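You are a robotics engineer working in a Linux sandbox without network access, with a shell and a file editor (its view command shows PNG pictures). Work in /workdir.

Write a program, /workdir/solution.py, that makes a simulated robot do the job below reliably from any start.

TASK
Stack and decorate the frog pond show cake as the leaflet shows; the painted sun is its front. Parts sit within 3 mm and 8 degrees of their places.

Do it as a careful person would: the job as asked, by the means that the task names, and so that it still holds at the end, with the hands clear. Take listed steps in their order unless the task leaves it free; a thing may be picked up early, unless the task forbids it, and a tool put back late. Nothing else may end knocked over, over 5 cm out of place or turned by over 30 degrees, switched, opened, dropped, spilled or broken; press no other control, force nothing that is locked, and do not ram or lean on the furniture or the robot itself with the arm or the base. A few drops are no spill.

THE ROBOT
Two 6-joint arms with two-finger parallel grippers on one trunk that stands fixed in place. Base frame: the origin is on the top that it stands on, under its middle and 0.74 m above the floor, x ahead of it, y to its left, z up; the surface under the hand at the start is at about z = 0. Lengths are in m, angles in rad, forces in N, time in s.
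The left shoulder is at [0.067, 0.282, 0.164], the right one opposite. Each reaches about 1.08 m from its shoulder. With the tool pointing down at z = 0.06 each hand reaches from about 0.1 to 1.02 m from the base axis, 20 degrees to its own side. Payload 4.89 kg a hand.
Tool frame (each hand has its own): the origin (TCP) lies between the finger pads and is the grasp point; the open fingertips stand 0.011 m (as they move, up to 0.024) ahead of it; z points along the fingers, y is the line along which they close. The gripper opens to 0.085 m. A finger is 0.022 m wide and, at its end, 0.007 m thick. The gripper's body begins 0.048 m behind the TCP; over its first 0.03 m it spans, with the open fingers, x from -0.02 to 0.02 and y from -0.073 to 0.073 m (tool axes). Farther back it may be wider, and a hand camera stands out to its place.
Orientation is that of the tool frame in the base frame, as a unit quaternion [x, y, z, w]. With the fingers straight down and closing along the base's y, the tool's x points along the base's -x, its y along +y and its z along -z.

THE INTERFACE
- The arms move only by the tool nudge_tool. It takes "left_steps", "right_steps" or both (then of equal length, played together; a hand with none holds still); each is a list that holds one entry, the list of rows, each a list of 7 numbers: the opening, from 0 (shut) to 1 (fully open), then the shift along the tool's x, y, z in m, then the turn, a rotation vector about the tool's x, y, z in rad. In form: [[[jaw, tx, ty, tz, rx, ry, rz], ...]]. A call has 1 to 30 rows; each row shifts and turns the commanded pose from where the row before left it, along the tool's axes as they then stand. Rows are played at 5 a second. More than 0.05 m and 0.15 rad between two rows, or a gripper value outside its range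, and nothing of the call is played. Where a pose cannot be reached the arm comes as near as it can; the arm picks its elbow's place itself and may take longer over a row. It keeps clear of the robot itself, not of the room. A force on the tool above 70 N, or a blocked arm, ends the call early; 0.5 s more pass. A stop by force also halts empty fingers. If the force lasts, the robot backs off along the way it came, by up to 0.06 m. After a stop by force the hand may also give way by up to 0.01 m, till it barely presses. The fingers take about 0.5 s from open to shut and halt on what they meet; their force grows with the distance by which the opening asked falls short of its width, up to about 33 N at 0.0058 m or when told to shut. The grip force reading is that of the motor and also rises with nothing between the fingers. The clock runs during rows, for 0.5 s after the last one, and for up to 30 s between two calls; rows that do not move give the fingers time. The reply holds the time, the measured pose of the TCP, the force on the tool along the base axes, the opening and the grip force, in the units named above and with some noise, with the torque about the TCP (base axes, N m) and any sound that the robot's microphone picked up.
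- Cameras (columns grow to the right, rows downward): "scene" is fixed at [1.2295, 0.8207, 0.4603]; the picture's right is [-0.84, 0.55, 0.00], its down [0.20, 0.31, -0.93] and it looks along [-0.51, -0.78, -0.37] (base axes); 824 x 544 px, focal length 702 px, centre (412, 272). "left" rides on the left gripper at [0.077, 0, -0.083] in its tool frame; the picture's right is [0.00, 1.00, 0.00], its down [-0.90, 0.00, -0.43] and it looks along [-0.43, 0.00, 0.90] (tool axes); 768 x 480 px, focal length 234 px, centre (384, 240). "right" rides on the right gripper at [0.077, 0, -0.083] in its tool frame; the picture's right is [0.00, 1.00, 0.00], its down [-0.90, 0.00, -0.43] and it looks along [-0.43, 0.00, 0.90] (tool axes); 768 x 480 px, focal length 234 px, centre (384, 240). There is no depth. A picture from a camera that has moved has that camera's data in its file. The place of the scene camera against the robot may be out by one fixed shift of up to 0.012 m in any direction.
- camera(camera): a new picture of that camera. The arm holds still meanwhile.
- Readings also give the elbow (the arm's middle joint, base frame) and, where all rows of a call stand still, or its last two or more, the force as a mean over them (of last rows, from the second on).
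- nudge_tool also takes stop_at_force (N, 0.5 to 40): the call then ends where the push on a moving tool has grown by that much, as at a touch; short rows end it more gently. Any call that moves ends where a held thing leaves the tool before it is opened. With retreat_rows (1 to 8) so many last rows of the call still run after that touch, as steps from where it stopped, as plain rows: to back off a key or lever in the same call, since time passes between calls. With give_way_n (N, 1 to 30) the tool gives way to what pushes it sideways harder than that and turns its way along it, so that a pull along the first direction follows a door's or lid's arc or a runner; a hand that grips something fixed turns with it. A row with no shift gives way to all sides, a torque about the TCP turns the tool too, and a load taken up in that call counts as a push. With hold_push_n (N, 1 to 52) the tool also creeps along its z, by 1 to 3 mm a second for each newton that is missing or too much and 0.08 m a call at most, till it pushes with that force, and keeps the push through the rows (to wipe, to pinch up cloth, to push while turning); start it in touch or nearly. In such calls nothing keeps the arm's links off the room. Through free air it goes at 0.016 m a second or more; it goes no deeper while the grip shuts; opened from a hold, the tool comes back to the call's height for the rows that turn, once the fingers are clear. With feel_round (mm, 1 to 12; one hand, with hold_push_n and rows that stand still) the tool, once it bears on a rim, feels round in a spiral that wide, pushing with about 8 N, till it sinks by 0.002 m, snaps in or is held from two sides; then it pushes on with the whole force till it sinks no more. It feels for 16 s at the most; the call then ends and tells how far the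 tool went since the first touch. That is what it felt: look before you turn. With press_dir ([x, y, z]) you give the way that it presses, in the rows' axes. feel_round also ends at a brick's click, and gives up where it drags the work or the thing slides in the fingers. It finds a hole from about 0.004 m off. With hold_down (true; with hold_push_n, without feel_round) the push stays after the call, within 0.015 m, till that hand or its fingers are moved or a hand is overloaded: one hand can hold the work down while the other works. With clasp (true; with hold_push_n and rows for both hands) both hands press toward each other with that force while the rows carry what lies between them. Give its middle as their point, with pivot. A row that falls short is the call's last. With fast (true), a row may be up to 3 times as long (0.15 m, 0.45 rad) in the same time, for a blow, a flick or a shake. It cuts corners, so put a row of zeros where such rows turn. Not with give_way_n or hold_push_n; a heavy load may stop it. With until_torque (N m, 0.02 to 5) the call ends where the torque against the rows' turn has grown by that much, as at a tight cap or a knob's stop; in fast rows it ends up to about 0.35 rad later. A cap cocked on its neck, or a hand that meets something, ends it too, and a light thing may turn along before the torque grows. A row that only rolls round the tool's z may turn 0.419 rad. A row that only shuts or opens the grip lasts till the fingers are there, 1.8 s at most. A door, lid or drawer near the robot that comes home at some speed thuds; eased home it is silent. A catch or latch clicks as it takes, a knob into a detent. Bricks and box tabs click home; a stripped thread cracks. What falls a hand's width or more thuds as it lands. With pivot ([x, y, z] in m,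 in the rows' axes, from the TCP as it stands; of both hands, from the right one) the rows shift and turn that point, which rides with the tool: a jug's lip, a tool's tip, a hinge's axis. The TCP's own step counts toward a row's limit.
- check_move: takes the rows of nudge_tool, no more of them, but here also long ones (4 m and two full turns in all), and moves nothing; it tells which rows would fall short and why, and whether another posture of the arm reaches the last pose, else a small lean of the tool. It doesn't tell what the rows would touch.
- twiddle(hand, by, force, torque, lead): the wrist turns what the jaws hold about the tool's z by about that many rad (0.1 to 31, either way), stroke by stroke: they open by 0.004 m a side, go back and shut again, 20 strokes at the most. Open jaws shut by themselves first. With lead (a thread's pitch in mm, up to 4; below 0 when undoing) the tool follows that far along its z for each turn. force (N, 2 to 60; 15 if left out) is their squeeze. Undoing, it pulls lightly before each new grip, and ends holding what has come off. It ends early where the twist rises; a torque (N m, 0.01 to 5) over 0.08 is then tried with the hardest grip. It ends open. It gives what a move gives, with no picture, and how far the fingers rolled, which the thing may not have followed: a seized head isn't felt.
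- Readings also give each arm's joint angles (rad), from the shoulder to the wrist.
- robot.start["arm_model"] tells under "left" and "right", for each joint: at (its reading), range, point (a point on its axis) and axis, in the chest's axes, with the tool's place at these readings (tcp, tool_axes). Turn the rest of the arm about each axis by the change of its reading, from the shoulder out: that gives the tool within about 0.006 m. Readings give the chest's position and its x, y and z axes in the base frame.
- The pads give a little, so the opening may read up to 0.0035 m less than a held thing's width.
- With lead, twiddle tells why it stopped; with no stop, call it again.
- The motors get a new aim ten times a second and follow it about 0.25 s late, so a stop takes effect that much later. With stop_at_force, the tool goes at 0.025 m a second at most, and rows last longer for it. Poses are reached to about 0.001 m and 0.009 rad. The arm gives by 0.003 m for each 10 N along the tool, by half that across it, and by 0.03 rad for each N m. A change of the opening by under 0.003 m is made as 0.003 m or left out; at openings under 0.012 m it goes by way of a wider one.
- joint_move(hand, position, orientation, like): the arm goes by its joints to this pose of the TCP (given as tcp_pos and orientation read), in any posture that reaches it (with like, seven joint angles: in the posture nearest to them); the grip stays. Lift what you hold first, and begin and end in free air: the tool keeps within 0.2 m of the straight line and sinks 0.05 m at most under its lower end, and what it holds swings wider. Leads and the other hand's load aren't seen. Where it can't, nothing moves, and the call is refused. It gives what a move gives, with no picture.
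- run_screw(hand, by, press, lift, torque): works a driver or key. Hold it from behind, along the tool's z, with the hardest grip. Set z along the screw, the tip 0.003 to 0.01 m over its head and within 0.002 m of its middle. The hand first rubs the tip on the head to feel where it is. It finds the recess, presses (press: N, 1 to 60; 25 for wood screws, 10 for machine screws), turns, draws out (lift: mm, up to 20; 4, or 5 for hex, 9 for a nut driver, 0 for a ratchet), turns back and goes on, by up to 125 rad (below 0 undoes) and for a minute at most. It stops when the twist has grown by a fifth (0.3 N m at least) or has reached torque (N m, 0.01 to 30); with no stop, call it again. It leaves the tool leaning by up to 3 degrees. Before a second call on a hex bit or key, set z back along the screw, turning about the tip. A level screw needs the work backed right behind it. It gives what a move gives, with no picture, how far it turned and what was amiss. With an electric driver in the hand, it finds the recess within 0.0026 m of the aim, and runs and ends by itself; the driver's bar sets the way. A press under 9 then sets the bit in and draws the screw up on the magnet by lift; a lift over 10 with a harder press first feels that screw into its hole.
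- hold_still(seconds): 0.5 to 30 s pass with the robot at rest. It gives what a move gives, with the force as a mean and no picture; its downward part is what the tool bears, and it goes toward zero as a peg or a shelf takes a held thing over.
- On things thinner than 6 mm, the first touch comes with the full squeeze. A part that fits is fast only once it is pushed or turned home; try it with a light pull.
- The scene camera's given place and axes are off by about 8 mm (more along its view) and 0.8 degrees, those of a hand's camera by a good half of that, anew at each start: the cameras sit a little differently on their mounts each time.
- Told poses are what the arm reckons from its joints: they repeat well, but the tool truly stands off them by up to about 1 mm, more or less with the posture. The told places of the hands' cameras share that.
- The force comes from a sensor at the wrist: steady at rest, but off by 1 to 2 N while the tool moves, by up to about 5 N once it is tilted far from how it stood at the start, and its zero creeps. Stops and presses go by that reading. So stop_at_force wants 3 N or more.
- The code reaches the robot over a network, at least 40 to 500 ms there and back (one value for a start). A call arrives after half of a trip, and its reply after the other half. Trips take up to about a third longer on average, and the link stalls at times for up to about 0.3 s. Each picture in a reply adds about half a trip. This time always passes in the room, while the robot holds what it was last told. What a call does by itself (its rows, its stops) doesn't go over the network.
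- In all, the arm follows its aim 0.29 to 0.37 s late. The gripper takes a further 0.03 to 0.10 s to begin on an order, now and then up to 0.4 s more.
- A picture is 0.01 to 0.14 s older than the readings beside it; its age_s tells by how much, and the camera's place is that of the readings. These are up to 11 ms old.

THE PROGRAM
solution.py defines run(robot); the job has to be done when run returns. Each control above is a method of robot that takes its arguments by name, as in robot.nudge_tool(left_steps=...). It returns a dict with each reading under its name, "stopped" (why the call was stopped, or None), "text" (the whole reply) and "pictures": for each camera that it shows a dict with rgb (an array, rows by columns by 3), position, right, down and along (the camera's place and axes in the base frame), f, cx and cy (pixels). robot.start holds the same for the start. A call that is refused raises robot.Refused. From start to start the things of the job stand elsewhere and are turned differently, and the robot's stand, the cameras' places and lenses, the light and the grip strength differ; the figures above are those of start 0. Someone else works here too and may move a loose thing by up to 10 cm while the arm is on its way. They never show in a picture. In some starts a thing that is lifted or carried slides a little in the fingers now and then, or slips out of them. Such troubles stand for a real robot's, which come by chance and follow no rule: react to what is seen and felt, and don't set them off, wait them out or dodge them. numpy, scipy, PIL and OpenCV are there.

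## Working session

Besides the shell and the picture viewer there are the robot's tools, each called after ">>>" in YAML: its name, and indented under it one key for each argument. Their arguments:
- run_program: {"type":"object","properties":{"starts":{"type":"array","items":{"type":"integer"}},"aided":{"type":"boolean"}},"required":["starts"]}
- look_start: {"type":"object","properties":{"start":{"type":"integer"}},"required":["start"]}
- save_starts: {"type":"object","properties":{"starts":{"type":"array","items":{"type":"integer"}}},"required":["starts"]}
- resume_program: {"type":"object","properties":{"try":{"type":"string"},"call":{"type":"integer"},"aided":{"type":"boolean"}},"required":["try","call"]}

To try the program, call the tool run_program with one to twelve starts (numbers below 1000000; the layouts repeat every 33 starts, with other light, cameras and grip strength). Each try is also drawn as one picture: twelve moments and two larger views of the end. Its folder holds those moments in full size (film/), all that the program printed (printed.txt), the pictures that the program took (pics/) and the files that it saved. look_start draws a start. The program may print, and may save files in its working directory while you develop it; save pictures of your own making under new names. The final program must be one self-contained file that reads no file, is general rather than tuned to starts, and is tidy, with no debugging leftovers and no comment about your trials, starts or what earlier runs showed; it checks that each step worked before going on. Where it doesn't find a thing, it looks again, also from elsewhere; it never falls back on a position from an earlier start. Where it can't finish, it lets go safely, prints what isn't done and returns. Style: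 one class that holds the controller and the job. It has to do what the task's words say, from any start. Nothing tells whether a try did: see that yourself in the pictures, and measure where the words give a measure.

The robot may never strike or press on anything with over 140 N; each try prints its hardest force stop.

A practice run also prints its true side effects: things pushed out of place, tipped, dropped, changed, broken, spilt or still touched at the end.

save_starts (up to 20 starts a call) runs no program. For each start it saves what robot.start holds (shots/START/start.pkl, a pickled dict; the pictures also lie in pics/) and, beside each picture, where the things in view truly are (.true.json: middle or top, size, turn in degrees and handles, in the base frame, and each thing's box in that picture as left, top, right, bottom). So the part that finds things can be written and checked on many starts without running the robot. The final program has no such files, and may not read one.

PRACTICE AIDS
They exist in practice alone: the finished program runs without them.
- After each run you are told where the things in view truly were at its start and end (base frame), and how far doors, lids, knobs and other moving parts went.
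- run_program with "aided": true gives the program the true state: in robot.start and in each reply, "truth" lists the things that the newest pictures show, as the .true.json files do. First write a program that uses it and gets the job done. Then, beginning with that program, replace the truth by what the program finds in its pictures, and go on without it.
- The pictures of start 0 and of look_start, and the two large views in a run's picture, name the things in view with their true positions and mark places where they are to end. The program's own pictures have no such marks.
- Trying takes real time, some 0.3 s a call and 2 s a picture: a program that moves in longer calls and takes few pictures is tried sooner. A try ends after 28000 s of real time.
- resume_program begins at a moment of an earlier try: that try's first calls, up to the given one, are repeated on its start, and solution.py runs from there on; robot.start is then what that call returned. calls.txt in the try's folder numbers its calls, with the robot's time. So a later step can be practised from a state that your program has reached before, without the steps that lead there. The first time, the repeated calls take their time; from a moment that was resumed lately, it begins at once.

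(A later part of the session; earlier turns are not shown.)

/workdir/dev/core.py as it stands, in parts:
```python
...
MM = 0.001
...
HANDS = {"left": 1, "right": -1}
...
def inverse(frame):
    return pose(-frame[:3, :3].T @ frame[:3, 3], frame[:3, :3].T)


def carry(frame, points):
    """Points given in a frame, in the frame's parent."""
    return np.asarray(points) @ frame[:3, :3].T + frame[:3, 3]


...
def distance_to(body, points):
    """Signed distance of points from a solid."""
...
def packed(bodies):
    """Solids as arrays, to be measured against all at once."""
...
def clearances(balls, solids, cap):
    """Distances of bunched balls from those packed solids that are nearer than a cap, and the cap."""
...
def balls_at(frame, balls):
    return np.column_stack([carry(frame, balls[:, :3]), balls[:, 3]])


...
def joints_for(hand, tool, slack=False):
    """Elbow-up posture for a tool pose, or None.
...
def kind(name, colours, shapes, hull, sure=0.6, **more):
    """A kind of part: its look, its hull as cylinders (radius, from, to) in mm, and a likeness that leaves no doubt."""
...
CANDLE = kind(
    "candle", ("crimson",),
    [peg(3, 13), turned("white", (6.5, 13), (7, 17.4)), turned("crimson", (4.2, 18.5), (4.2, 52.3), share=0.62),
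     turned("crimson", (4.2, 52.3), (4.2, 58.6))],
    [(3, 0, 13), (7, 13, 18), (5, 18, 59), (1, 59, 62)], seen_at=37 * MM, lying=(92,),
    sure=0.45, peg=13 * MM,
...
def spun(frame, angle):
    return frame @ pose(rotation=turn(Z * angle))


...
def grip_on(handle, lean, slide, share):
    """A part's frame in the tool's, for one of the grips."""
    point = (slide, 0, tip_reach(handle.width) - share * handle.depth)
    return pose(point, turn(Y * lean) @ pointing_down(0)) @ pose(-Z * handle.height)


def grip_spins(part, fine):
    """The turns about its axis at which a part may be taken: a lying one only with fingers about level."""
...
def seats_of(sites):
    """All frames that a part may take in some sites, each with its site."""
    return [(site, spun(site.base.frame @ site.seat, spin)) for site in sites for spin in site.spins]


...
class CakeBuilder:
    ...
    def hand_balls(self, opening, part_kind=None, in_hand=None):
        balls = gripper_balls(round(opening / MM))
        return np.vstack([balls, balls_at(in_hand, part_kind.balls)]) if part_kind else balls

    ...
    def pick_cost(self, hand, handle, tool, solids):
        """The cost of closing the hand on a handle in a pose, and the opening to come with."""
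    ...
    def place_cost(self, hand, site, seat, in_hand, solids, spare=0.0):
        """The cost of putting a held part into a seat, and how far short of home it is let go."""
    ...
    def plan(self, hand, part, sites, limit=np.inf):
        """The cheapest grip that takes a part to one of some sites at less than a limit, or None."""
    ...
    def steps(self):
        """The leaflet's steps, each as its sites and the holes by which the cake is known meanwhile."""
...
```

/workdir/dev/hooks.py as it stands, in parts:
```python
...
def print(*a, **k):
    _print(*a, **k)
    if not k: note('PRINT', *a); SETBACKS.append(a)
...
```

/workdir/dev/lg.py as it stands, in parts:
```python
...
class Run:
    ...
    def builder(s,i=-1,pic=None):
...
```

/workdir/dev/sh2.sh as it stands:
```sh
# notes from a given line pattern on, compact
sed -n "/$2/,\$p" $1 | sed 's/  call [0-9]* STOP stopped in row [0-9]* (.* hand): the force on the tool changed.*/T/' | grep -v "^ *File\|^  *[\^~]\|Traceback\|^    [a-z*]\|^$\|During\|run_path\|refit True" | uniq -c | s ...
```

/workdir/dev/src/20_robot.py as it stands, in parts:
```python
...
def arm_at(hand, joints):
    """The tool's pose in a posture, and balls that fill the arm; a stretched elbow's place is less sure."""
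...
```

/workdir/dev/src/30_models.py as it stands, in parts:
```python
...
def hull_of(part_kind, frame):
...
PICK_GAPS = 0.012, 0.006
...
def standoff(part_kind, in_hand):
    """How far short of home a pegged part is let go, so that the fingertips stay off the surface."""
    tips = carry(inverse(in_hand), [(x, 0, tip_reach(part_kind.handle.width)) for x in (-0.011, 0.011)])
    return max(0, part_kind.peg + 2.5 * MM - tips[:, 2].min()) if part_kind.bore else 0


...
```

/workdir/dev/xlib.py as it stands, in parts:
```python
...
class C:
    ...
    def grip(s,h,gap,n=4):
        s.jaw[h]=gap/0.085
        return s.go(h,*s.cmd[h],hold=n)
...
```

```bash
cd /workdir/dev; cat src/60_motion.py
```

```text
# ---------------------------------------------------------------- the controller

GOOD_PLAN = 3.5


class Setback(Exception):
    """A step did not work out."""


class CakeBuilder:
    """Drives both arms through the leaflet's steps."""

    def __init__(self, robot):
        self.robot = robot
        self.reading = robot.start
        self.opening = {hand: OPEN for hand in HANDS}
        self.mount = {hand: np.eye(4) for hand in HANDS}
        self.offset = {hand: np.zeros(3) for hand in HANDS}
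        self.held = {hand: None for hand in HANDS}
        self.cake = self.table = self.leaflet = None
        self.boards, self.parts = [], []
        self.mishaps = {hand: [] for hand in HANDS}
        self.marks = CAKE_HOLES
        self.last_seen = self.picked_at = None
        self.unseen = 0
        self.fine = False

    # ------------------------------------------------------------ readings

    def tool(self, hand):
        return pose(self.reading[hand + "_tcp_pos"] + self.offset[hand],
                    Rotation.from_quat(self.reading[hand + "_orientation"]).as_matrix())

    def gap(self, hand):
        return self.reading[hand + "_finger_gap"]

    def force(self, hand):
        return np.array(self.reading.get(hand + "_mean force", self.reading[hand + "_force"]))

    def look(self, hand):
        """A new view from a hand's camera, with the gripper masked out."""
        view = view_of(self.robot.camera(camera=hand)["pictures"][hand])
        view.told = shifted(view.told, self.offset[hand])
        view.frame = view.told @ self.mount[hand]
        for block in gripper_blocks(self.gap(hand))[:9]:
            paint(view.free, project(view, carry(self.tool(hand), block_points(block, False))), 0)
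        view.free = cv2.erode(view.free, np.ones((5, 5)))
        return view

    # ------------------------------------------------------------ the model of the table

    def barriers(self):
        """The wall at the table's right end, the laden side table at its near left corner, and the leaflet."""
        if self.leaflet is None:
            return []
        foot, width, height = self.leaflet.frame, LEAFLET_SIZE[0] / 2 + self.leaflet.doubt, LEAFLET_SIZE[1] / 2
        return [solid(self.table.frame @ pose((-self.table.half[0] - 0.1, 0, 0.5)), (0.1, 1.2, 1.0), ALL_COLOURS),
                solid(self.table.frame @ pose((*self.table.half + (0.16, 0.3), 0)), (0.3, 0.3, 0.125), ALL_COLOURS),
                solid(sheet_of(foot) @ pose(Z * height), (0.004, width, height), ALL_COLOURS),
                solid(foot @ pose((-0.098, 0, 0)), (0.098, width, 0.004), ALL_COLOURS),
                solid(foot @ pose((-0.135, 0, 0.075)), (0.045, 0.135, 0.075), ALL_COLOURS)]

    def supports(self):
        """The table, the cake and the boards, each with the colours it may be mistaken for."""
        if self.leaflet is None:
            return []

        def slab(frame, half, top, thickness, colours=(), at=(0, 0)):
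            return solid(frame @ pose((*at, top - thickness / 2)), (*half, thickness / 2), colours)

        cake = self.cake.frame
        bodies = [slab(self.table.frame, self.table.half - 0.014, 0, 0.1),
                  slab(cake, [DRUM_RADIUS], 0.01 - CAKE_TOP, 0.01, ("white", "teal")),
                  slab(cake, [CAKE_RADIUS + 0.002], -0.0004, CAKE_TOP, ALL_COLOURS),
                  slab(cake, [CAKE_RADIUS - 0.008], -0.0002, 0.02, ("teal",))]
        bodies += [slab(cake, [radius], 0, 0.02, ("green", "yellow", "teal"), (x, y)) for x, y, _, radius in BANK]
        for board in self.boards:
            bodies += [slab(board.frame, board.half, -0.0002, board.frame[2, 3], ("brown", "yellow")),
                       slab(board.frame, np.subtract(board.half, 0.004), 0, 0.02, ("yellow",))]
        return bodies

    def bodies(self, *without):
        """All solids but those of the parts named and of the parts in hand."""
        left_out = [id(part) for part in (*without, *self.held.values())]
        return self.barriers() + self.supports() + [
            body for part in self.parts if id(part) not in left_out for body in hull_of(part.kind, part.frame)]

    def ground(self, point):
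        """The height of the table, board, drum, cake or stacked tier under a point."""
        bodies = self.supports() + [body for part in self.parts if part.placed and not part.kind.bore
                                    for body in hull_of(part.kind, part.frame)]
        start = point + Z * 0.02
        return max(0.0, start[2] - min(entry(body, start, -Z[None], 0)[0] for body in bodies))

    def ground_of(self, part):
        return self.ground(carry(part.frame, Z * part.kind.seen_at))

    def hand_balls(self, opening, part_kind=None, in_hand=None):
        balls = gripper_balls(round(opening / MM))
        return np.vstack([balls, balls_at(in_hand, part_kind.balls)]) if part_kind else balls

    def present_balls(self, hand):
        """The gripper as it is, with what it holds, in the tool's frame."""
        part = self.held[hand]
        return self.hand_balls(self.gap(hand), *((part.kind, part.in_hand) if part else ()))

    def crowding(self, hand, tools, balls, solids, least=0.7 * MM):
        """A cost for how near the hand and arm come to solids in some poses; infinite if too near."""
        cost = 0.0
        for tool in tools:
            joints = joints_for(hand, tool)
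            if joints is None:
                return np.inf
            near_hand = (clearances(balls_at(tool, balls), solids, least + 0.011) - least) / 0.011
            if near_hand.min() < 0:
                return np.inf
            near_arm = (clearances(arm_at(hand, joints)[1], solids, 0.05) - 0.005) / 0.045
            if near_arm.min() < 0:
                return np.inf
            shunned = sum(3 * np.exp(-((joints - other) ** 2).sum() / 0.06) for other in self.mishaps[hand])
            cramped = sum(((1 - near) ** 2).sum() + 22 * max(0.14 - near.min(), 0) for near in (near_hand, near_arm))
            cost = max(cost, strain(hand, joints) + cramped + shunned)
        return cost

    def shun(self, hand, tool):
        """Make postures like this one dearer from now on, since something went wrong in it."""
        joints = joints_for(hand, tool, slack=True)
        self.mishaps[hand] += [joints] if joints is not None else []

    # ------------------------------------------------------------ moving

    def play(self, hand, poses, still=2, **options):
        """Move the tool through poses, then stand for some rows; returns why it stopped, if it did."""
        poses = list(poses)
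        while True:
            here, rows = self.tool(hand), []
            while poses and len(rows) < 30 - still:
                steps = line(here, poses[0]) or [here]
                change, here = inverse(here) @ steps[0], steps[0]
                rows.append([*change[:3, 3], *turn_of(change[:3, :3])])
                if len(steps) == 1:
                    poses.pop(0)
            rows += [[0] * 6] * (0 if poses else still)
            jaw = min(self.opening[hand] / OPEN, 1)
            try:
                self.reading = self.robot.nudge_tool(
                    **{hand + "_steps": [[[float(value) for value in (jaw, *row)] for row in rows]]}, **options)
            except self.robot.Refused as refusal:
                raise Setback(f"a move was refused: {refusal}") from refusal
            if self.reading["stopped"] or not poses:
                return self.reading["stopped"]

    def move(self, hand, poses, **options):
        """Like play, where nothing is to be touched."""
        stopped = self.play(hand, poses, **options)
        if stopped:
            self.shun(hand, self.tool(hand))
            raise Setback(f"the {hand} hand was stopped: {stopped}")

    def shift(self, hand, way, step=0.012, **options):
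        self.move(hand, line(self.tool(hand), shifted(self.tool(hand), way), step), **options)

    def settle(self, hand, goal, tolerance=0.25 * MM):
        """Go straight to a pose near by, and take out what is left of the error."""
        for _ in range(3):
            error = inverse(self.tool(hand)) @ goal
            if np.linalg.norm(error[:3, 3]) < tolerance and np.linalg.norm(turn_of(error[:3, :3])) < 25 * tolerance:
                break
            self.move(hand, line(self.tool(hand), goal, 0.015))

    def set_opening(self, hand, opening):
        self.opening[hand] = opening
        self.move(hand, [], still=4)

    def room_for(self, hand):
        """A function from an arm's posture to its tool's pose and the room round its hand and round its arm."""
        other = OTHER[hand]
        solids = packed(self.bodies() + arm_solids(other, joints_for(other, self.tool(other), slack=True)))
        balls = self.present_balls(hand)

        def room(joints):
            tool, arm = arm_at(hand, joints)
            return tool, np.array([clearances(balls_at(tool, balls), solids, 0.03).min(),
                                   clearances(arm, solids, 0.03).min()])

        return room

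    def route(self, hand, origin, goal):
        """The lowest clear way between two poses, as a list of poses; None if there is none."""
        start, end, room = joints_for(hand, origin, slack=True), joints_for(hand, goal), self.room_for(hand)
        if start is None or end is None:
            return None
        ends = [room(start), room(end)]
        short = np.linalg.norm((ends[0][0] - ends[1][0])[:2, 3]) < 0.1
        for wanted in (0.028, ARM_CLEARANCE):
            for height in (0.0, 0.1, 0.16, 0.21, 0.26, 0.32, 0.38, 0.45)[2 * (not short):]:
                way = []
                for joints in joint_path([start, raised(hand, start, height), raised(hand, end, height), end]):
                    tool, free = room(joints)
                    needed = np.min([np.full(2, wanted)] + [
                        had + 0.15 * np.linalg.norm((tool - at)[:3, 3]) for at, had in ends], axis=0)
                    if (free < needed - MM).any() or not within_limits(joints, slack=True):
                        break
                    way.append(tool)
                else:
                    return thinned(ends[0][0], way[:-1] + [goal])
        return None

    def exits(self, hand, tool):
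        """A pose, and some in more open air that a clear straight way joins to it."""
        yield tool
        room, back, start = self.room_for(hand), -tool[:3, 2], joints_for(hand, tool, slack=True)
        needed = np.minimum(room(start)[1] - MM, (0.004, ARM_CLEARANCE))
        for distance, forward in ((0.1, 0), (0.1, 0.35), (0.05, 0.1), (0.18, 0)):
            for way in (Z, back, back + Z, *(2 * Z + side for side in (X, -X, Y, -Y))):
                end = pose(tool[:3, 3] + unit(way) * distance, turn(forward * level(start[0] - np.pi / 2)) @ tool[:3, :3])
                postures = (joints_for(hand, step) for step in line(tool, end, 0.008))
                if all(joints is not None and (room(joints)[1] >= needed).all() for joints in postures):
                    yield end
                    break

    def way_to(self, hand, goal):
        """Poses that lead clear to a goal, by stops in the open where there is no direct route; or None."""
        here = self.tool(hand)
        if joints_for(hand, goal) is None or joints_for(hand, here, slack=True) is None:
            return None
        for stops in ([out, *stop, into] for stop in ([], [self.parking(hand)])
                      for out in self.exits(hand, here) for into in self.exits(hand, goal)):
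            legs = [self.route(hand, *leg) for leg in zip(stops, stops[1:])]
            if all(legs):
                return line(here, stops[0], 0.02) + sum(legs, []) + line(stops[-1], goal, 0.02)
        return None

    def follow(self, hand, goal):
        way = self.way_to(hand, goal)
        if way is None:
            raise Setback(f"the {hand} hand has no clear way")
        self.move(hand, way)
        if np.linalg.norm((self.tool(hand) - goal)[:3, 3]) > 0.01:
            raise Setback(f"the {hand} hand fell short")

    def travel(self, hand, goal):
        """Go to a pose by a clear way, with the other arm out of it."""
        other = OTHER[hand]
        if np.linalg.norm((self.tool(other) - self.parking(other))[:3, 3]) > 0.03:
            self.follow(other, self.parking(other))
        self.follow(hand, goal)

    @staticmethod
    def parking(hand):
        return pose((0.4, 0.42, 0.42) if hand == "left" else (0.37, -0.28, 0.42), pointing_down(0))

    def vantage(self, hand, point, yaws=(0, 0.5, -0.5), tilt=np.zeros(3), distance=0.2):
        """A clear pose from which a hand's camera sees a point, or None."""
        balls, solids = self.present_balls(hand), packed(self.bodies())
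        bearing = np.arctan2(point[1] - HANDS[hand] * 0.28, point[0])
        ray = SIGHT_PAST_LOAD if self.held[hand] else BEST_SIGHT
        for extra in (0, 0.04, 0.08, 0.14):
            for forward in (0, 0.25, 0.5):
                for yaw in yaws:
                    rotation = turn(tilt - forward * level(bearing + np.pi / 2)) @ pointing_down(bearing + yaw)
                    tool = pose(point - rotation @ (CAMERA_IN_TOOL + (distance + extra) * ray), rotation)
                    if tool[2, 3] > 0.125 and self.crowding(hand, [tool], balls, solids, 0.02) < 1.2:
                        return tool
        return None

    def look_at(self, hand, point, **options):
        """A list with a view of a point; empty if the hand can not get one."""
        tool = self.vantage(hand, np.asarray(point, float), **options)
        if tool is None:
            return []
        self.travel(hand, tool)
        return [self.look(hand)]
```

```bash
cd /workdir/dev; sh sh2.sh ../runs/017_start52/notes.txt "PICK.*frog" 24; sed -n 432,440p ../runs/017_start52/calls.txt; ls ../runs/017_start52/film; cat b3.py | head -40
```

```text
PICK 379-391 pic86 left frog [963.2 229.6   0. ] 0.0 sc 0.94 lean 30 spin 45 gap 34.3 Fz -0.1
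  grip pic87 [0.1 0.2 0.2] [-0.8 -0.  -1.6] sc 0.92
  aim True [-0.1 -0.1 -0. ]
  in [ 0.1 -0.4  0.3] F [-1.6 -1.4  4.5] calls 6
  conf True pic88 0.92 [-0.3 -0.1  0.1] cake t 903
CHOOSE right candle [ 854.4 -182.6   12.8] 0.9 cost 2.74 cake cpu 93
PICK 402-414 pic90 right candle [ 854.5 -183.1   11.8] 0.0 sc 0.74 lean 15 spin 90 gap 9.9 Fz -0.5
  grip pic91 [0.3 0.2 1. ] [-0. -0.  0.] sc 0.67
  aim True [-0.3  0.1 -0. ]
  in [0.6 0.1 6.7] F [ 0.3  0.5 -0.3] calls 6
  conf True pic94 0.76 [-0.  0.  0.] cake t 961
CHOOSE left candle [ 801.1 -127.6   12.5] 0.6 cost 3.39 cake cpu 109
  call 437 STOP stopped in row 3 (left hand): the arm was blocked (forearm on something outside); the commanded pose is now the measured one
PRINT setback: the left hand was stopped: stopped in row 3 (left hand): the arm was blocked (forearm on something outside); the commanded po
CHOOSE left candle [ 801.4 -128.2   11.8] 0.0 cost 3.09 cake cpu 124
PICK 438-446 pic98 left candle [ 801.4 -128.3   11.8] 0.0 sc 0.66 lean 10 spin 90 gap 9.9 Fz 0.4
  grip pic99 [-0.  -0.2 -0. ] [ 0.  0. -0.] sc 0.62
  aim True [ 1.2 -0.1  0. ]
  in [ 0.6 -0.1  0.1] F [-0.5 -1.   4.2] calls 6
  conf True pic100 0.6 [-0.  0.  0.] cake t 1054
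CHOOSE right candle [ 800.3 -181.8   12.9] 0.3 cost 0.42 cake cpu 129
PICK 457-467 pic102 right candle [ 800.4 -181.8   11.8] 0.0 sc 0.72 lean 10 spin 90 gap 9.9 Fz -0.7
  grip pic103 [-0.   0.1 -0.1] [-0. -0.  0.] sc 0.69
  aim True [ 0.3 -0.   0. ]
432 985.2 s camera
433 989.7 s nudge_tool
434 990.1 s camera
435 993.6 s nudge_tool
436 996.5 s nudge_tool
437 998.7 s nudge_tool
438 1001.3 s nudge_tool
439 1015.8 s nudge_tool
440 1016.3 s camera
00_0s.png
01_39s.png
02_76s.png
03_135s.png
04_193s.png
05_267s.png
06_375s.png
07_521s.png
08_723s.png
09_849s.png
10_994s.png
11_1150s.png
from lg import *
def topdown(b,px=520,title=''):
    im=np.full((px,int(px*1.45),3),255,np.uint8);k=px/0.95
    def P(p): p=np.asarray(p);return np.stack([(0.69-p[...,1])*k,(1.15-p[...,0])*k],-1).round().astype(np.int32)
    def body(o,c):
        h=o.half;Q=carry(o.frame,np.vstack([ring(h[0],-h[1]),ring(h[0],h[1])]) if len(h)==2 else h*(2*np.indices((2,2,2)).reshape(3,-1).T-1))
        cv2.polylines(im,[cv2.convexHull(P(Q))],True,c,1,cv2.LINE_AA)
    for o in b.barriers()+b.supports(): body(o,(120,120,120))
    col={'pillar':(0,0,0),'lily pad':(0,160,0),'water lily':(220,0,220),'bulrush':(140,70,0),'candle':(255,0,0),'frog':(0,90,90),'middle tier':(190,170,0),'small tier':(255,120,150)}
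    for p in b.parts:
        for o in hull_of(p.kind,p.frame): body(o,col[p.kind.name])
    cv2.putText(im,title,(5,18),0,0.6,(0,0,0))
    return im
if __name__=='__main__':
    ims=[topdown(Run(f'011_start{s}').builder(),440,str(s)) for s in (34,37,40,44)]
    Image.fromarray(np.vstack([np.hstack(ims[:2]),np.hstack(ims[2:])])).save('/workdir/v/b3.png')
```

```bash
cd /workdir/dev; cat > d4.py <<'E'
from lg import *
r=Run('017_start52')
for i in range(94,99): print(i,r.L[i]['n'],r.L[i]['by'],r.L[i]['state']['reading']['left_tcp_pos'],r.L[i]['state']['reading']['left_joint angles'])
b=r.builder(97); j=b.mishaps['left'][-1]; print(j)
tool,arm=arm_at('left',j); print(tool)
bodies=b.bodies()
for k,o in enumerate(bodies):
    c=clearances(arm,packed([o]),0.05)
    if c.min()<0.03: print(k,o.frame[:3,3],o.half,c.min())
print(b.leaflet.frame, b.leaflet.doubt)
E
python d4.py; cat src/20_robot.py | sed -n 1,157p | grep -n "def arm_at" -A32; grep -n "ARM_" src/20_robot.py
```

```text
94 429 ['g', 'confirm', 'look_at', 'look'] [0.3993, 0.4195, 0.4192] [-0.405, -0.407, 0.0, 1.703, 1.306, 1.569, -0.405]
95 432 ['g', 'pick', 'watch', 'look'] [0.7876, -0.1504, 0.1257] [0.522, 1.052, 0.0, 0.618, 1.915, 1.58, -0.852]
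96 434 ['g', 'pick', 'watch', 'look'] [0.7938, -0.1243, 0.1144] [0.489, 1.065, 0.0, 0.593, 1.836, 1.56, -0.03]
97 440 ['g', 'pick', 'watch', 'look'] [0.7895, -0.1512, 0.1257] [0.522, 1.056, 0.0, 0.614, 1.922, 1.581, -0.846]
98 442 ['g', 'pick', 'watch', 'look'] [0.7935, -0.1232, 0.1148] [0.49, 1.066, 0.0, 0.59, 1.829, 1.569, -0.037]
[-0.4882  1.0427  0.7706 -0.2521 -0.0076  0.0346]
[[-0.8385  0.5     0.2167  0.7954]
 [ 0.4845  0.866  -0.1237 -0.1244]
 [-0.2495  0.0013 -0.9684  0.0746]
 [ 0.      0.      0.      1.    ]]
22 [0.7856 0.0341 0.2089] [0.027 0.023] 0.028184092621331785
75 [0.7858 0.0337 0.243 ] [0.019 0.011] 0.02121194712806594
76 [0.7858 0.0337 0.261 ] [0.015 0.007] 0.019836968870594482
[[ 1.      0.0066  0.      0.5519]
 [-0.0066  1.      0.      0.1194]
 [ 0.      0.      1.      0.    ]
 [ 0.      0.      0.      1.    ]] 0.0010047054733030025
71:def arm_at(hand, joints):
72-    """The tool's pose in a posture, and balls that fill the arm; a stretched elbow's place is less sure."""
73-    bearing, lean, bend, pitch, sideways, roll = joints
74-    side = HANDS[hand]
75-    ahead, across = level(bearing), level(bearing + np.pi / 2)
76-    shoulder = SHOULDER * (1, side, 1)
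77-    elbow = shoulder + UPPER_ARM * (ahead * np.sin(lean) + Z * np.cos(lean))
78-    cuff = elbow + FOREARM * (ahead * np.sin(lean + bend) + Z * np.cos(lean + bend))
79-    link, down = ahead * np.cos(pitch) - Z * np.sin(pitch), -Z * np.cos(pitch) - ahead * np.sin(pitch)
80-    along = down * np.cos(sideways) + across * np.sin(sideways)
81-    beside = across * np.cos(sideways) - down * np.sin(sideways)
82-    axes = np.array([beside * np.sin(roll) - link * np.cos(roll), beside * np.cos(roll) + link * np.sin(roll), along])
83-    tool = pose(cuff - side * WRIST_SIDE * across + WRIST_LINK * link + TOOL_LENGTH * along, axes.T)
84-    points = ARM_SHAPE[:, :8] @ np.array([shoulder, elbow, cuff, -side * across, link, along, ahead, Z])
85-    return tool, np.column_stack([points, ARM_SHAPE[:, 8] + ARM_SHAPE[:, 1] * 0.003 / min(max(bend, 0.2), 1)])
86-
87-
88-def arm_solids(hand, joints):
89-    """Coarse solids round an arm and its gripper."""
90-    tool, balls = arm_at(hand, joints)
91-    return [solid(pose(ball[:3]), (ball[3], ball[3]), ALL_COLOURS) for ball in balls[::3]] + [
92-        solid(tool @ pose((0.018, 0, -0.05)), (0.078, 0.075, 0.075), ALL_COLOURS)]
93-
94-
95-def raised(hand, joints, height):
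96-    """A posture leant back at the shoulder till the tool is about that high."""
97-    _, lean, bend, *_ = joints
98-    lever = UPPER_ARM * np.sin(lean) + FOREARM * np.sin(lean + bend)
99-    return joints - np.eye(6)[1] * np.clip((height - arm_at(hand, joints)[0][2, 3]) / max(lever, 0.25), 0, 0.7)
100-
101-
102-def joint_path(postures):
103-    """Closely spaced postures along straight stretches between some."""
7:ARM_CLEARANCE = 0.012
68:ARM_SHAPE = arm_shape()
84:    points = ARM_SHAPE[:, :8] @ np.array([shoulder, elbow, cuff, -side * across, link, along, ahead, Z])
85:    return tool, np.column_stack([points, ARM_SHAPE[:, 8] + ARM_SHAPE[:, 1] * 0.003 / min(max(bend, 0.2), 1)])
```

View /workdir/runs/017_start52/film/10_994s.png

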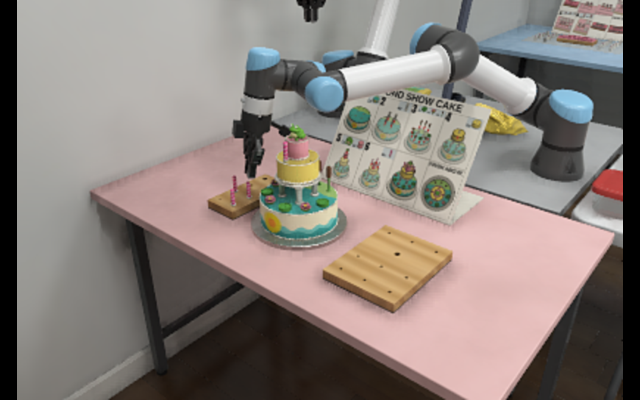

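```bash
cd /workdir/dev; sed -n 1,68p src/20_robot.py; cat >> d4.py <<'E'
import json
print('---')
for k in (75,76):
    o=bodies[k]; d=np.array([distance_to(o,a[None,:3])[0]-a[3] for a in arm]); i=np.argsort(d)[:3]; print(i,arm[i],d[i])
for k in range(5):
    o=bodies[k]; d=np.array([distance_to(o,a[None,:3])[0]-a[3] for a in arm]); i=np.argsort(d)[:1]; print(k,i,arm[i],d[i])
print([ (p.kind.name,p.frame[:3,3]) for p in b.parts if p.kind.name in('candle','frog')])
E
python d4.py | sed -n '/---/,$p'
```

```text
# ---------------------------------------------------------------- the arms' shape

SHOULDER = np.array([0.06, 0.42, 0.164])
UPPER_ARM, FOREARM, WRIST_SIDE, WRIST_LINK, TOOL_LENGTH = 0.425, 0.392, 0.134, 0.1, 0.242
CAMERA_IN_TOOL = np.array([0.077, 0.0, -0.083])
BEST_SIGHT, SIGHT_PAST_LOAD = np.array([(-0.26, 0.0, 0.966), (0.2, 0.0, 0.98)])
ARM_CLEARANCE = 0.012


def joints_for(hand, tool, slack=False):
    """Elbow-up posture for a tool pose, or None.

    It is given as the arm's bearing, the upper arm's lean, the elbow's bend,
    the wrist's pitch, its turn to the side and its roll.
    """
    side, along = HANDS[hand], tool[:3, 2]
    wrist = tool[:3, 3] - TOOL_LENGTH * along - SHOULDER * (1, side, 1)
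    radius = np.hypot(wrist[0], wrist[1])
    if radius < (0.15 if slack else 0.25):
        return None
    bearing = np.arctan2(wrist[1], wrist[0]) + side * np.arcsin(WRIST_SIDE / radius)
    ahead, across = level(bearing), level(bearing + np.pi / 2)
    sideways = np.arcsin(min(max(along @ across, -1), 1))
    pitch = np.arctan2(-along @ ahead, -along[2])
    link = ahead * np.cos(pitch) - Z * np.sin(pitch)
    out, up = (wrist - WRIST_LINK * link) @ ahead, (wrist - WRIST_LINK * link)[2]
    cosine = (out ** 2 + up ** 2 - UPPER_ARM ** 2 - FOREARM ** 2) / (2 * UPPER_ARM * FOREARM)
    if not slack and not -0.9 < cosine < 0.95:
        return None
    bend = np.arccos(min(max(cosine, -1), 1))
    lean = np.arctan2(out, up) - np.arctan2(FOREARM * np.sin(bend), UPPER_ARM + FOREARM * cosine)
    roll = np.arctan2(tool[:3, 1] @ link, -tool[:3, 0] @ link)
    joints = np.array([bearing, lean, bend, pitch, sideways, roll])
    return joints if slack or within_limits(joints) else None


def within_limits(joints, slack=False):
    _, lean, bend, pitch, sideways, roll = joints
    more = 0.04 * slack
    return abs(roll) < 2.85 + more and abs(sideways) < 1.2 + more and -0.3 - more < lean + bend - pitch < 3.9 + more


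def strain(hand, joints):
    """A cost for postures that are stretched, leaning, twisted or far over on the other arm's side."""
    bearing, _, bend, pitch, sideways, roll = joints
    over = max(-HANDS[hand] * bearing - 0.65, 0)
    if over > 0.15:
        return np.inf
    return 0.3 * (pitch ** 2 + sideways ** 2) + 0.02 * roll ** 2 + 2 * max(0.7 - bend, 0) ** 2 + 10 * over


def arm_shape():
    """Balls that fill an arm, each as weights on the arm's points and directions, and its radius."""
    shoulder, elbow, cuff, inward, link, along, ahead, up = np.eye(8)
    knuckle = cuff + WRIST_SIDE * inward
    wrist = knuckle + WRIST_LINK * link
    rim = elbow + 0.193 * inward + ring(0.038, 0, 12)[:, :2] @ (ahead, up)
    return np.vstack([
        chain(shoulder + 0.138 * inward, elbow + 0.138 * inward, 0.047, 23),
        np.column_stack([rim, np.full(len(rim), 0.027)]),
        chain(elbow + 0.157 * inward, elbow + 0.027 * inward, 0.06, 5),
        chain(elbow + 0.007 * inward, cuff + 0.007 * inward, 0.042, 14),
        chain(cuff - 0.013 * inward, knuckle, 0.043, 6),
        chain(knuckle - 0.015 * link, wrist, 0.043, 5),
        chain(wrist - 0.02 * along, wrist + 0.115 * along, 0.043, 7)])


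ARM_SHAPE = arm_shape()
---
[54 53 55] [[0.7264 0.0808 0.284  0.043 ]
 [0.717  0.0631 0.284  0.042 ]
 [0.7126 0.0548 0.284  0.043 ]] [0.0212 0.0213 0.0215]
[54 53 55] [[0.7264 0.0808 0.284  0.043 ]
 [0.717  0.0631 0.284  0.042 ]
 [0.7126 0.0548 0.284  0.043 ]] [0.0198 0.0199 0.0202]
0 [71] [[ 0.7679 -0.1087  0.1976  0.043 ]] [0.3913]
1 [0] [[-0.0047  0.2981  0.164   0.047 ]] [0.1724]
2 [39] [[0.3716 0.224  0.3781 0.0639]] [0.0516]
3 [71] [[ 0.7679 -0.1087  0.1976  0.043 ]] [0.2485]
4 [45] [[0.5102 0.173  0.3419 0.0444]] [0.1534]
[('candle', array([ 0.8554, -0.1294,  0.0124])), ('candle', array([0.8256, 0.0335, 0.1729])), ('candle', array([ 0.8003, -0.1818,  0.0129])), ('candle', array([ 0.8014, -0.1282,  0.0118])), ('frog', array([0.7858, 0.0337, 0.22  ]))]
```

```bash
cd /workdir/dev; cat > d5.py <<'E'
from lg import *
r=Run('017_start52')
for n in (96,98):
    b=r.builder(n)
    p=min((p for p in b.parts if p.kind is CANDLE),key=lambda p:np.linalg.norm(p.frame[:2,3]-(0.801,-0.128)))
    st=b.steps(); 
    for sites,_ in st[-4:]:
        pl=b.plan('left',p,sites)
        if pl:
            j=joints_for('left',pl.tool);tool,arm=arm_at('left',j)
            c=[(clearances(arm,packed([o]),0.05).min(),k) for k,o in enumerate(b.bodies(p))]
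            print(n,carry(b.cake.frame,sites[0].seat[:3,3]),round(pl.cost,2),pl.tool[:3,3],pl.tool[:3,2],j,sorted(c)[:3])
E
python d5.py; grep -h "blocked" ../runs/01[1-9]*/notes.txt | sort | uniq -c | cut -c1-150
```

```text
96 [0.8256 0.0335 0.1729] 11.55 [ 0.7996 -0.127   0.0751] [ 0.1504 -0.0868 -0.9848] [-0.4891  1.1136  0.5995 -0.1744 -0.006   0.0339] [(np.float64(0.00532345789524543), 72), (np.float64(0.01194152312906635), 71), (np.float64(0.021740928414009944), 2)]
96 [0.7862 0.074  0.1729] 10.84 [ 0.7996 -0.127   0.0751] [ 0.1504 -0.0868 -0.9848] [-0.4891  1.1136  0.5995 -0.1744 -0.006   0.0339] [(np.float64(0.00532345789524543), 72), (np.float64(0.01194152312906635), 71), (np.float64(0.021740928414009944), 2)]
96 [ 0.7851 -0.0059  0.1729] 10.92 [ 0.7996 -0.127   0.0751] [ 0.1504 -0.0868 -0.9848] [-0.4891  1.1136  0.5995 -0.1744 -0.006   0.0339] [(np.float64(0.00532345789524543), 72), (np.float64(0.01194152312906635), 71), (np.float64(0.021740928414009944), 2)]
96 [0.7456 0.0346 0.1729] 10.84 [ 0.7996 -0.127   0.0751] [ 0.1504 -0.0868 -0.9848] [-0.4891  1.1136  0.5995 -0.1744 -0.006   0.0339] [(np.float64(0.00532345789524543), 72), (np.float64(0.01194152312906635), 71), (np.float64(0.021740928414009944), 2)]
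98 [0.8256 0.0335 0.1729] 17.29 [ 0.7995 -0.127   0.0751] [ 0.1504 -0.0868 -0.9848] [-0.4891  1.1132  0.6002 -0.1744 -0.0059  0.0336] [(np.float64(0.005382148072160274), 72), (np.float64(0.0119878492902354), 71), (np.float64(0.021891318874299043), 2)]
98 [0.7862 0.074  0.1729] 16.37 [ 0.7995 -0.127   0.0751] [ 0.1504 -0.0868 -0.9848] [-0.4891  1.1132  0.6002 -0.1744 -0.0059  0.0336] [(np.float64(0.005382148072160274), 72), (np.float64(0.0119878492902354), 71), (np.float64(0.021891318874299043), 2)]
98 [ 0.7851 -0.0059  0.1729] 16.45 [ 0.7995 -0.127   0.0751] [ 0.1504 -0.0868 -0.9848] [-0.4891  1.1132  0.6002 -0.1744 -0.0059  0.0336] [(np.float64(0.005382148072160274), 72), (np.float64(0.0119878492902354), 71), (np.float64(0.021891318874299043), 2)]
98 [0.7456 0.0346 0.1729] 16.37 [ 0.7995 -0.127   0.0751] [ 0.1504 -0.0868 -0.9848] [-0.4891  1.1132  0.6002 -0.1744 -0.0059  0.0336] [(np.float64(0.005382148072160274), 72), (np.float64(0.0119878492902354), 71), (np.float64(0.021891318874299043), 2)]
      1   call 110 STOP stopped in row 3 (right hand): the arm was blocked (upper arm on something outside); the commanded pose is now the measured on
      1   call 128 STOP stopped in row 2 (right hand): the arm was blocked (forearm on something outside); the commanded pose is now the measured one
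      1   call 32 STOP stopped in row 4 (left hand): the arm was blocked (upper arm on something outside); the commanded pose is now the measured one
      1   call 354 STOP stopped in row 5 (right hand): the arm was blocked (upper arm on something outside); the commanded pose is now the measured on
      1   call 361 STOP stopped in row 5 (right hand): the arm was blocked (upper arm on something outside); the commanded pose is now the measured on
      1   call 368 STOP stopped in row 5 (right hand): the arm was blocked (upper arm on something outside); the commanded pose is now the measured on
      1   call 437 STOP stopped in row 3 (left hand): the arm was blocked (forearm on something outside); the commanded pose is now the measured one
      1   call 438 STOP stopped in row 3 (left hand): the arm was blocked (forearm on something outside); the commanded pose is now the measured one
      1   call 445 STOP stopped in row 1 (left hand): the arm was blocked (forearm on something outside); the commanded pose is now the measured one
      1   call 452 STOP stopped in row 1 (left hand): the arm was blocked (forearm on something outside); the commanded pose is now the measured one
      1   call 459 STOP stopped in row 1 (left hand): the arm was blocked (forearm on something outside); the commanded pose is now the measured one
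      1   call 466 STOP stopped in row 2 (left hand): the arm was blocked (forearm on something outside); the commanded pose is now the measured one
      1   call 472 STOP stopped in row 3 (left hand): the arm was blocked (forearm on something outside); the commanded pose is now the measured one
      1   call 479 STOP stopped in row 1 (left hand): the arm was blocked (forearm on something outside); the commanded pose is now the measured one
      1   call 486 STOP stopped in row 2 (left hand): the arm was blocked (forearm on something outside); the commanded pose is now the measured one
      1   call 492 STOP stopped in row 28 (left hand): the arm was blocked (forearm on something outside); the commanded pose is now the measured one
      1   call 499 STOP stopped in row 1 (left hand): the arm was blocked (forearm on something outside); the commanded pose is now the measured one
      1   call 62 STOP stopped in row 5 (left hand): the arm was blocked (upper arm on something outside); the commanded pose is now the measured one
      1   call 74 STOP stopped in row 5 (right hand): the arm was blocked (forearm on something outside); the commanded pose is now the measured one
      1   call 87 STOP stopped in row 5 (left hand): the arm was blocked (upper arm on something outside); the commanded pose is now the measured one
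      1   call 92 STOP stopped in row 4 (right hand): the arm was blocked (forearm on something outside); the commanded pose is now the measured one
      5 PRINT setback: the left hand was stopped: stopped in row 1 (left hand): the arm was blocked (forearm on something outside); the commanded pose
      2 PRINT setback: the left hand was stopped: stopped in row 2 (left hand): the arm was blocked (forearm on something outside); the commanded pose
      1 PRINT setback: the left hand was stopped: stopped in row 28 (left hand): the arm was blocked (forearm on something outside); the commanded pos
      3 PRINT setback: the left hand was stopped: stopped in row 3 (left hand): the arm was blocked (forearm on something outside); the commanded pose
      3 PRINT setback: the right hand was stopped: stopped in row 5 (right hand): the arm was blocked (upper arm on something outside); the commanded 
      1 left -0.2 cmd 0.89 q [0.201, 0.874, 0.0, 0.606] inward 51.9 v 13.3 along 173.5 model -23.6 stopped in row 4 (left hand): the arm was blocked (
      1 left 0 cmd 0.89 q [0.0, 0.88, 0.0, 0.602] inward 79.2 v 4.2 along 163.3 model -44.6 stopped in row 5 (left hand): the arm was blocked (upper a
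      1 left 0.3 cmd 0.79 q [-0.298, 0.784, 0.0, 0.604] inward 113.4 v -0.8 along 141.7 model -46.7 stopped in row 5 (left hand): the arm was blocked 
      1 right 0.054 cmd 1.35 q [0.054, 1.323, 0.0, 0.581] inward 205.6 v 5.4 along 391.1 model 1.1 stopped in row 5 (right hand): the arm was blocked 
      1 right 0.115 cmd 1.35 q [0.113, 1.309, 0.0, 0.6] inward 182.8 v -3.7 along 402.3 model -22.6 stopped in row 4 (right hand): the arm was blocked
      1 right 0.22 cmd 1.35 q [0.22, 1.311, 0.0, 0.593] inward 140.9 v -6.4 along 418.8 model -56.7 stopped in row 3 (right hand): the arm was blocked
      1 right 0.365 cmd 1.35 q [0.365, 1.299, 0.0, 0.595] inward 80.7 v -16.1 along 434.2 model -45.5 stopped in row 2 (right hand): the arm was block
```

```bash
cd /workdir/dev; cat > d5.py <<'E'
from lg import *
r=Run('017_start52')
b=r.builder(97)
for j in b.mishaps['left']:
    tool,arm=arm_at('left',j)
    c=[(round(clearances(arm,packed([o]),0.05).min(),4),k) for k,o in enumerate(b.bodies())]
    print(j,tool[:3,3],tool[:3,2],sorted(c)[:3])
b=r.builder(96)
p=min((p for p in b.parts if p.kind is CANDLE),key=lambda p:np.linalg.norm(p.frame[:2,3]-(0.801,-0.128)))
solids=packed(b.bodies(p)); sites=b.steps()[-3][0]; print(carry(b.cake.frame,sites[0].seat[:3,3]))
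H=CANDLE.handle
for hand in HANDS:
  res=[]
  for effort,*grip in H.grips:
    if effort>2.5: break
    s=grip_on(H,*grip)
    pc=min(b.place_cost(hand,site,seat,s,solids,1.2*MM)[0] for site,seat in seats_of(sites))
    if pc<np.inf:
        pk=min(b.pick_cost(hand,H,p.frame@inverse(spun(s,sp)),solids)[0] for sp in grip_spins(p,False))
        res.append((round(effort+pc+pk,1),round(pc,1),round(pk,1),np.degrees(grip[0]).round(),grip[1:]))
  print(hand,sorted(res)[:8])
E
python d5.py
```

```text
[-0.1615  1.1431  0.7966 -0.4814 -0.2967  0.5573] [0.9629 0.0655 0.0401] [ 0.39   -0.3598 -0.8476] [(np.float64(0.0054), 2), (np.float64(0.0381), 20), (np.float64(0.0399), 78)]
[-0.4901  1.0608  0.6421 -0.2005 -0.0044  0.0296] [ 0.7955 -0.1255  0.1026] [ 0.1737 -0.0977 -0.98  ] [(np.float64(0.0282), 76), (np.float64(0.0367), 75), (np.float64(0.0436), 2)]
[-0.4882  1.0427  0.7706 -0.2521 -0.0076  0.0346] [ 0.7954 -0.1244  0.0746] [ 0.2167 -0.1237 -0.9684] [(np.float64(0.0198), 76), (np.float64(0.0212), 75), (np.float64(0.0282), 22)]
[0.7862 0.074  0.1729]
left [(np.float64(2.2), np.float64(0.3), np.float64(1.4), np.float64(25.0), [-0.008, 1]), (np.float64(2.3), np.float64(0.2), np.float64(1.7), np.float64(20.0), [-0.008, 1]), (np.float64(2.4), np.float64(0.1), np.float64(1.4), np.float64(20.0), [-0.008, 0.6]), (np.float64(2.5), np.float64(0.2), np.float64(1.3), np.float64(25.0), [-0.008, 0.6]), (np.float64(2.5), np.float64(0.4), np.float64(1.5), np.float64(30.0), [-0.008, 1]), (np.float64(2.6), np.float64(0.2), np.float64(1.3), np.float64(30.0), [-0.008, 0.6]), (np.float64(2.6), np.float64(0.6), np.float64(1.7), np.float64(20.0), [-0.004, 1]), (np.float64(2.6), np.float64(0.7), np.float64(1.5), np.float64(25.0), [-0.004, 1])]
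right [(np.float64(3.5), np.float64(3.2), np.float64(0.0), np.float64(15.0), [0.008, 1]), (np.float64(3.6), np.float64(2.0), np.float64(0.0), np.float64(15.0), [0.008, 0]), (np.float64(3.6), np.float64(2.2), np.float64(0.0), np.float64(15.0), [0.004, 0]), (np.float64(3.6), np.float64(3.3), np.float64(0.1), np.float64(-15.0), [-0.008, 1]), (np.float64(3.7), np.float64(2.2), np.float64(0.1), np.float64(-15.0), [-0.008, 0]), (np.float64(3.7), np.float64(2.2), np.float64(0.1), np.float64(-15.0), [-0.004, 0]), (np.float64(3.7), np.float64(3.2), np.float64(0.1), np.float64(20.0), [0.008, 1]), (np.float64(3.8), np.float64(3.3), np.float64(0.1), np.float64(-20.0), [-0.008, 1])]
```

```bash
cd /workdir/dev; cat >> d5.py <<'E'
print('--')
fingers, hull = b.hand_balls(H.width + PICK_GAPS[1]), packed(hull_of(CANDLE, np.eye(4)))
for effort,*grip in H.grips:
    if effort>1.6: break
    s=grip_on(H,*grip)
    if not 0<grip[0]: continue
    so=standoff(CANDLE,s);cl=clearances(balls_at(inverse(s), fingers), hull, 0.01).min()
    if so>CANDLE.peg/2 or cl<MM: continue
    pc=min(b.place_cost('left',site,seat,s,solids,1.2*MM)[0] for site,seat in seats_of(sites))
    pk=min(b.pick_cost('left',H,p.frame@inverse(spun(s,sp)),solids)[0] for sp in grip_spins(p,False))
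    print(round(effort,2),np.degrees(grip[0]).round(),grip[1:],round(so*1e3,1),round(pc,1),round(pk,1))
E
python d5.py | sed -n '/--/,$p' | head -50; sed -n '/^def standoff/,/^def site_for/p;/^def grip_on/,/^def /p;/^def grip_spins/,/^def /p' src/30_models.py src/20_robot.py | head -60
```

```text
--
0.01 5.0 [0.0, 1] 0.0 0.8 inf
0.04 10.0 [0.0, 1] 0.0 2.6 8.2
0.08 15.0 [0.0, 1] 0.0 inf 2.9
0.13 5.0 [-0.004, 1] 0.0 0.3 inf
0.13 5.0 [0.004, 1] 0.0 0.6 inf
0.15 20.0 [0.0, 1] 0.0 inf 1.9
0.16 10.0 [-0.004, 1] 0.0 0.4 5.9
0.16 10.0 [0.004, 1] 0.0 1.3 inf
0.2 15.0 [-0.004, 1] 0.0 0.5 2.6
0.2 15.0 [0.004, 1] 0.0 inf 3.3
0.23 25.0 [0.0, 1] 0.0 inf 1.4
0.25 5.0 [-0.008, 1] 0.0 0.1 inf
0.25 5.0 [0.008, 1] 0.0 0.2 inf
0.27 20.0 [-0.004, 1] 0.0 0.6 1.7
0.27 20.0 [0.004, 1] 0.0 inf 2.1
0.28 10.0 [-0.008, 1] 0.0 0.1 3.5
0.28 10.0 [0.008, 1] 0.0 0.4 inf
0.32 15.0 [-0.008, 1] 0.0 0.2 2.3
0.32 15.0 [0.008, 1] 0.0 3.2 4.0
0.33 30.0 [0.0, 1] 0.0 inf 1.5
0.35 25.0 [-0.004, 1] 0.0 0.7 1.5
0.35 25.0 [0.004, 1] 0.0 inf 1.5
0.39 20.0 [-0.008, 1] 0.0 0.2 1.7
0.39 20.0 [0.008, 1] 0.0 inf 2.4
0.45 35.0 [0.0, 1] 0.0 inf 1.7
0.45 30.0 [-0.004, 1] 0.0 0.9 1.4
0.45 30.0 [0.004, 1] 0.0 inf 1.5
0.47 25.0 [-0.008, 1] 0.0 0.3 1.4
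0.47 25.0 [0.008, 1] 0.0 inf 1.6
0.49 5.0 [0.0, 0.6] 0.0 0.7 inf
0.52 10.0 [0.0, 0.6] 0.0 0.9 5.3
0.56 15.0 [0.0, 0.6] 0.0 1.7 2.6
0.57 35.0 [-0.004, 1] 0.0 2.0 1.7
0.57 35.0 [0.004, 1] 0.0 inf 1.7
0.57 30.0 [-0.008, 1] 0.0 0.4 1.5
0.57 30.0 [0.008, 1] 0.0 inf 1.4
0.61 5.0 [-0.004, 0.6] 0.0 0.3 inf
0.61 5.0 [0.004, 0.6] 0.0 0.4 inf
0.63 20.0 [0.0, 0.6] 0.0 2.4 1.7
0.64 10.0 [-0.004, 0.6] 0.0 0.3 3.3
0.64 10.0 [0.004, 0.6] 0.0 2.2 7.5
0.68 15.0 [-0.004, 0.6] 0.0 0.4 2.3
0.68 15.0 [0.004, 0.6] 0.0 inf 2.9
0.69 35.0 [-0.008, 1] 0.0 0.5 1.8
0.69 35.0 [0.008, 1] 0.0 inf 1.8
0.71 25.0 [0.0, 0.6] 0.0 2.8 1.3
0.73 5.0 [-0.008, 0.6] 0.0 0.1 inf
0.73 5.0 [0.008, 0.6] 0.0 0.2 inf
0.74 45.0 [0.0, 1] 0.0 inf 2.6
def grip_on(handle, lean, slide, share):
    """A part's frame in the tool's, for one of the grips."""
    point = (slide, 0, tip_reach(handle.width) - share * handle.depth)
    return pose(point, turn(Y * lean) @ pointing_down(0)) @ pose(-Z * handle.height)


def grip_spins(part, fine):
def grip_spins(part, fine):
    """The turns about its axis at which a part may be taken: a lying one only with fingers about level."""
    x, y, z = part.frame[2, :3]
    if abs(z) > 0.9:
        return np.append(SPINS, SPINS + SPINS[1] / 2) if fine else SPINS
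    slants = (0, 10, -10, 20, -20, 30, -30) if fine else (0, 20, -20)
    return np.radians([slant + half for slant in slants for half in (0, 180)]) - np.arctan2(y, x)


def grabs_at(part, floor):
def standoff(part_kind, in_hand):
    """How far short of home a pegged part is let go, so that the fingertips stay off the surface."""
    tips = carry(inverse(in_hand), [(x, 0, tip_reach(part_kind.handle.width)) for x in (-0.011, 0.011)])
    return max(0, part_kind.peg + 2.5 * MM - tips[:, 2].min()) if part_kind.bore else 0


def site_for(part_kind, base, mouth, marks, spins=SPINS):
```

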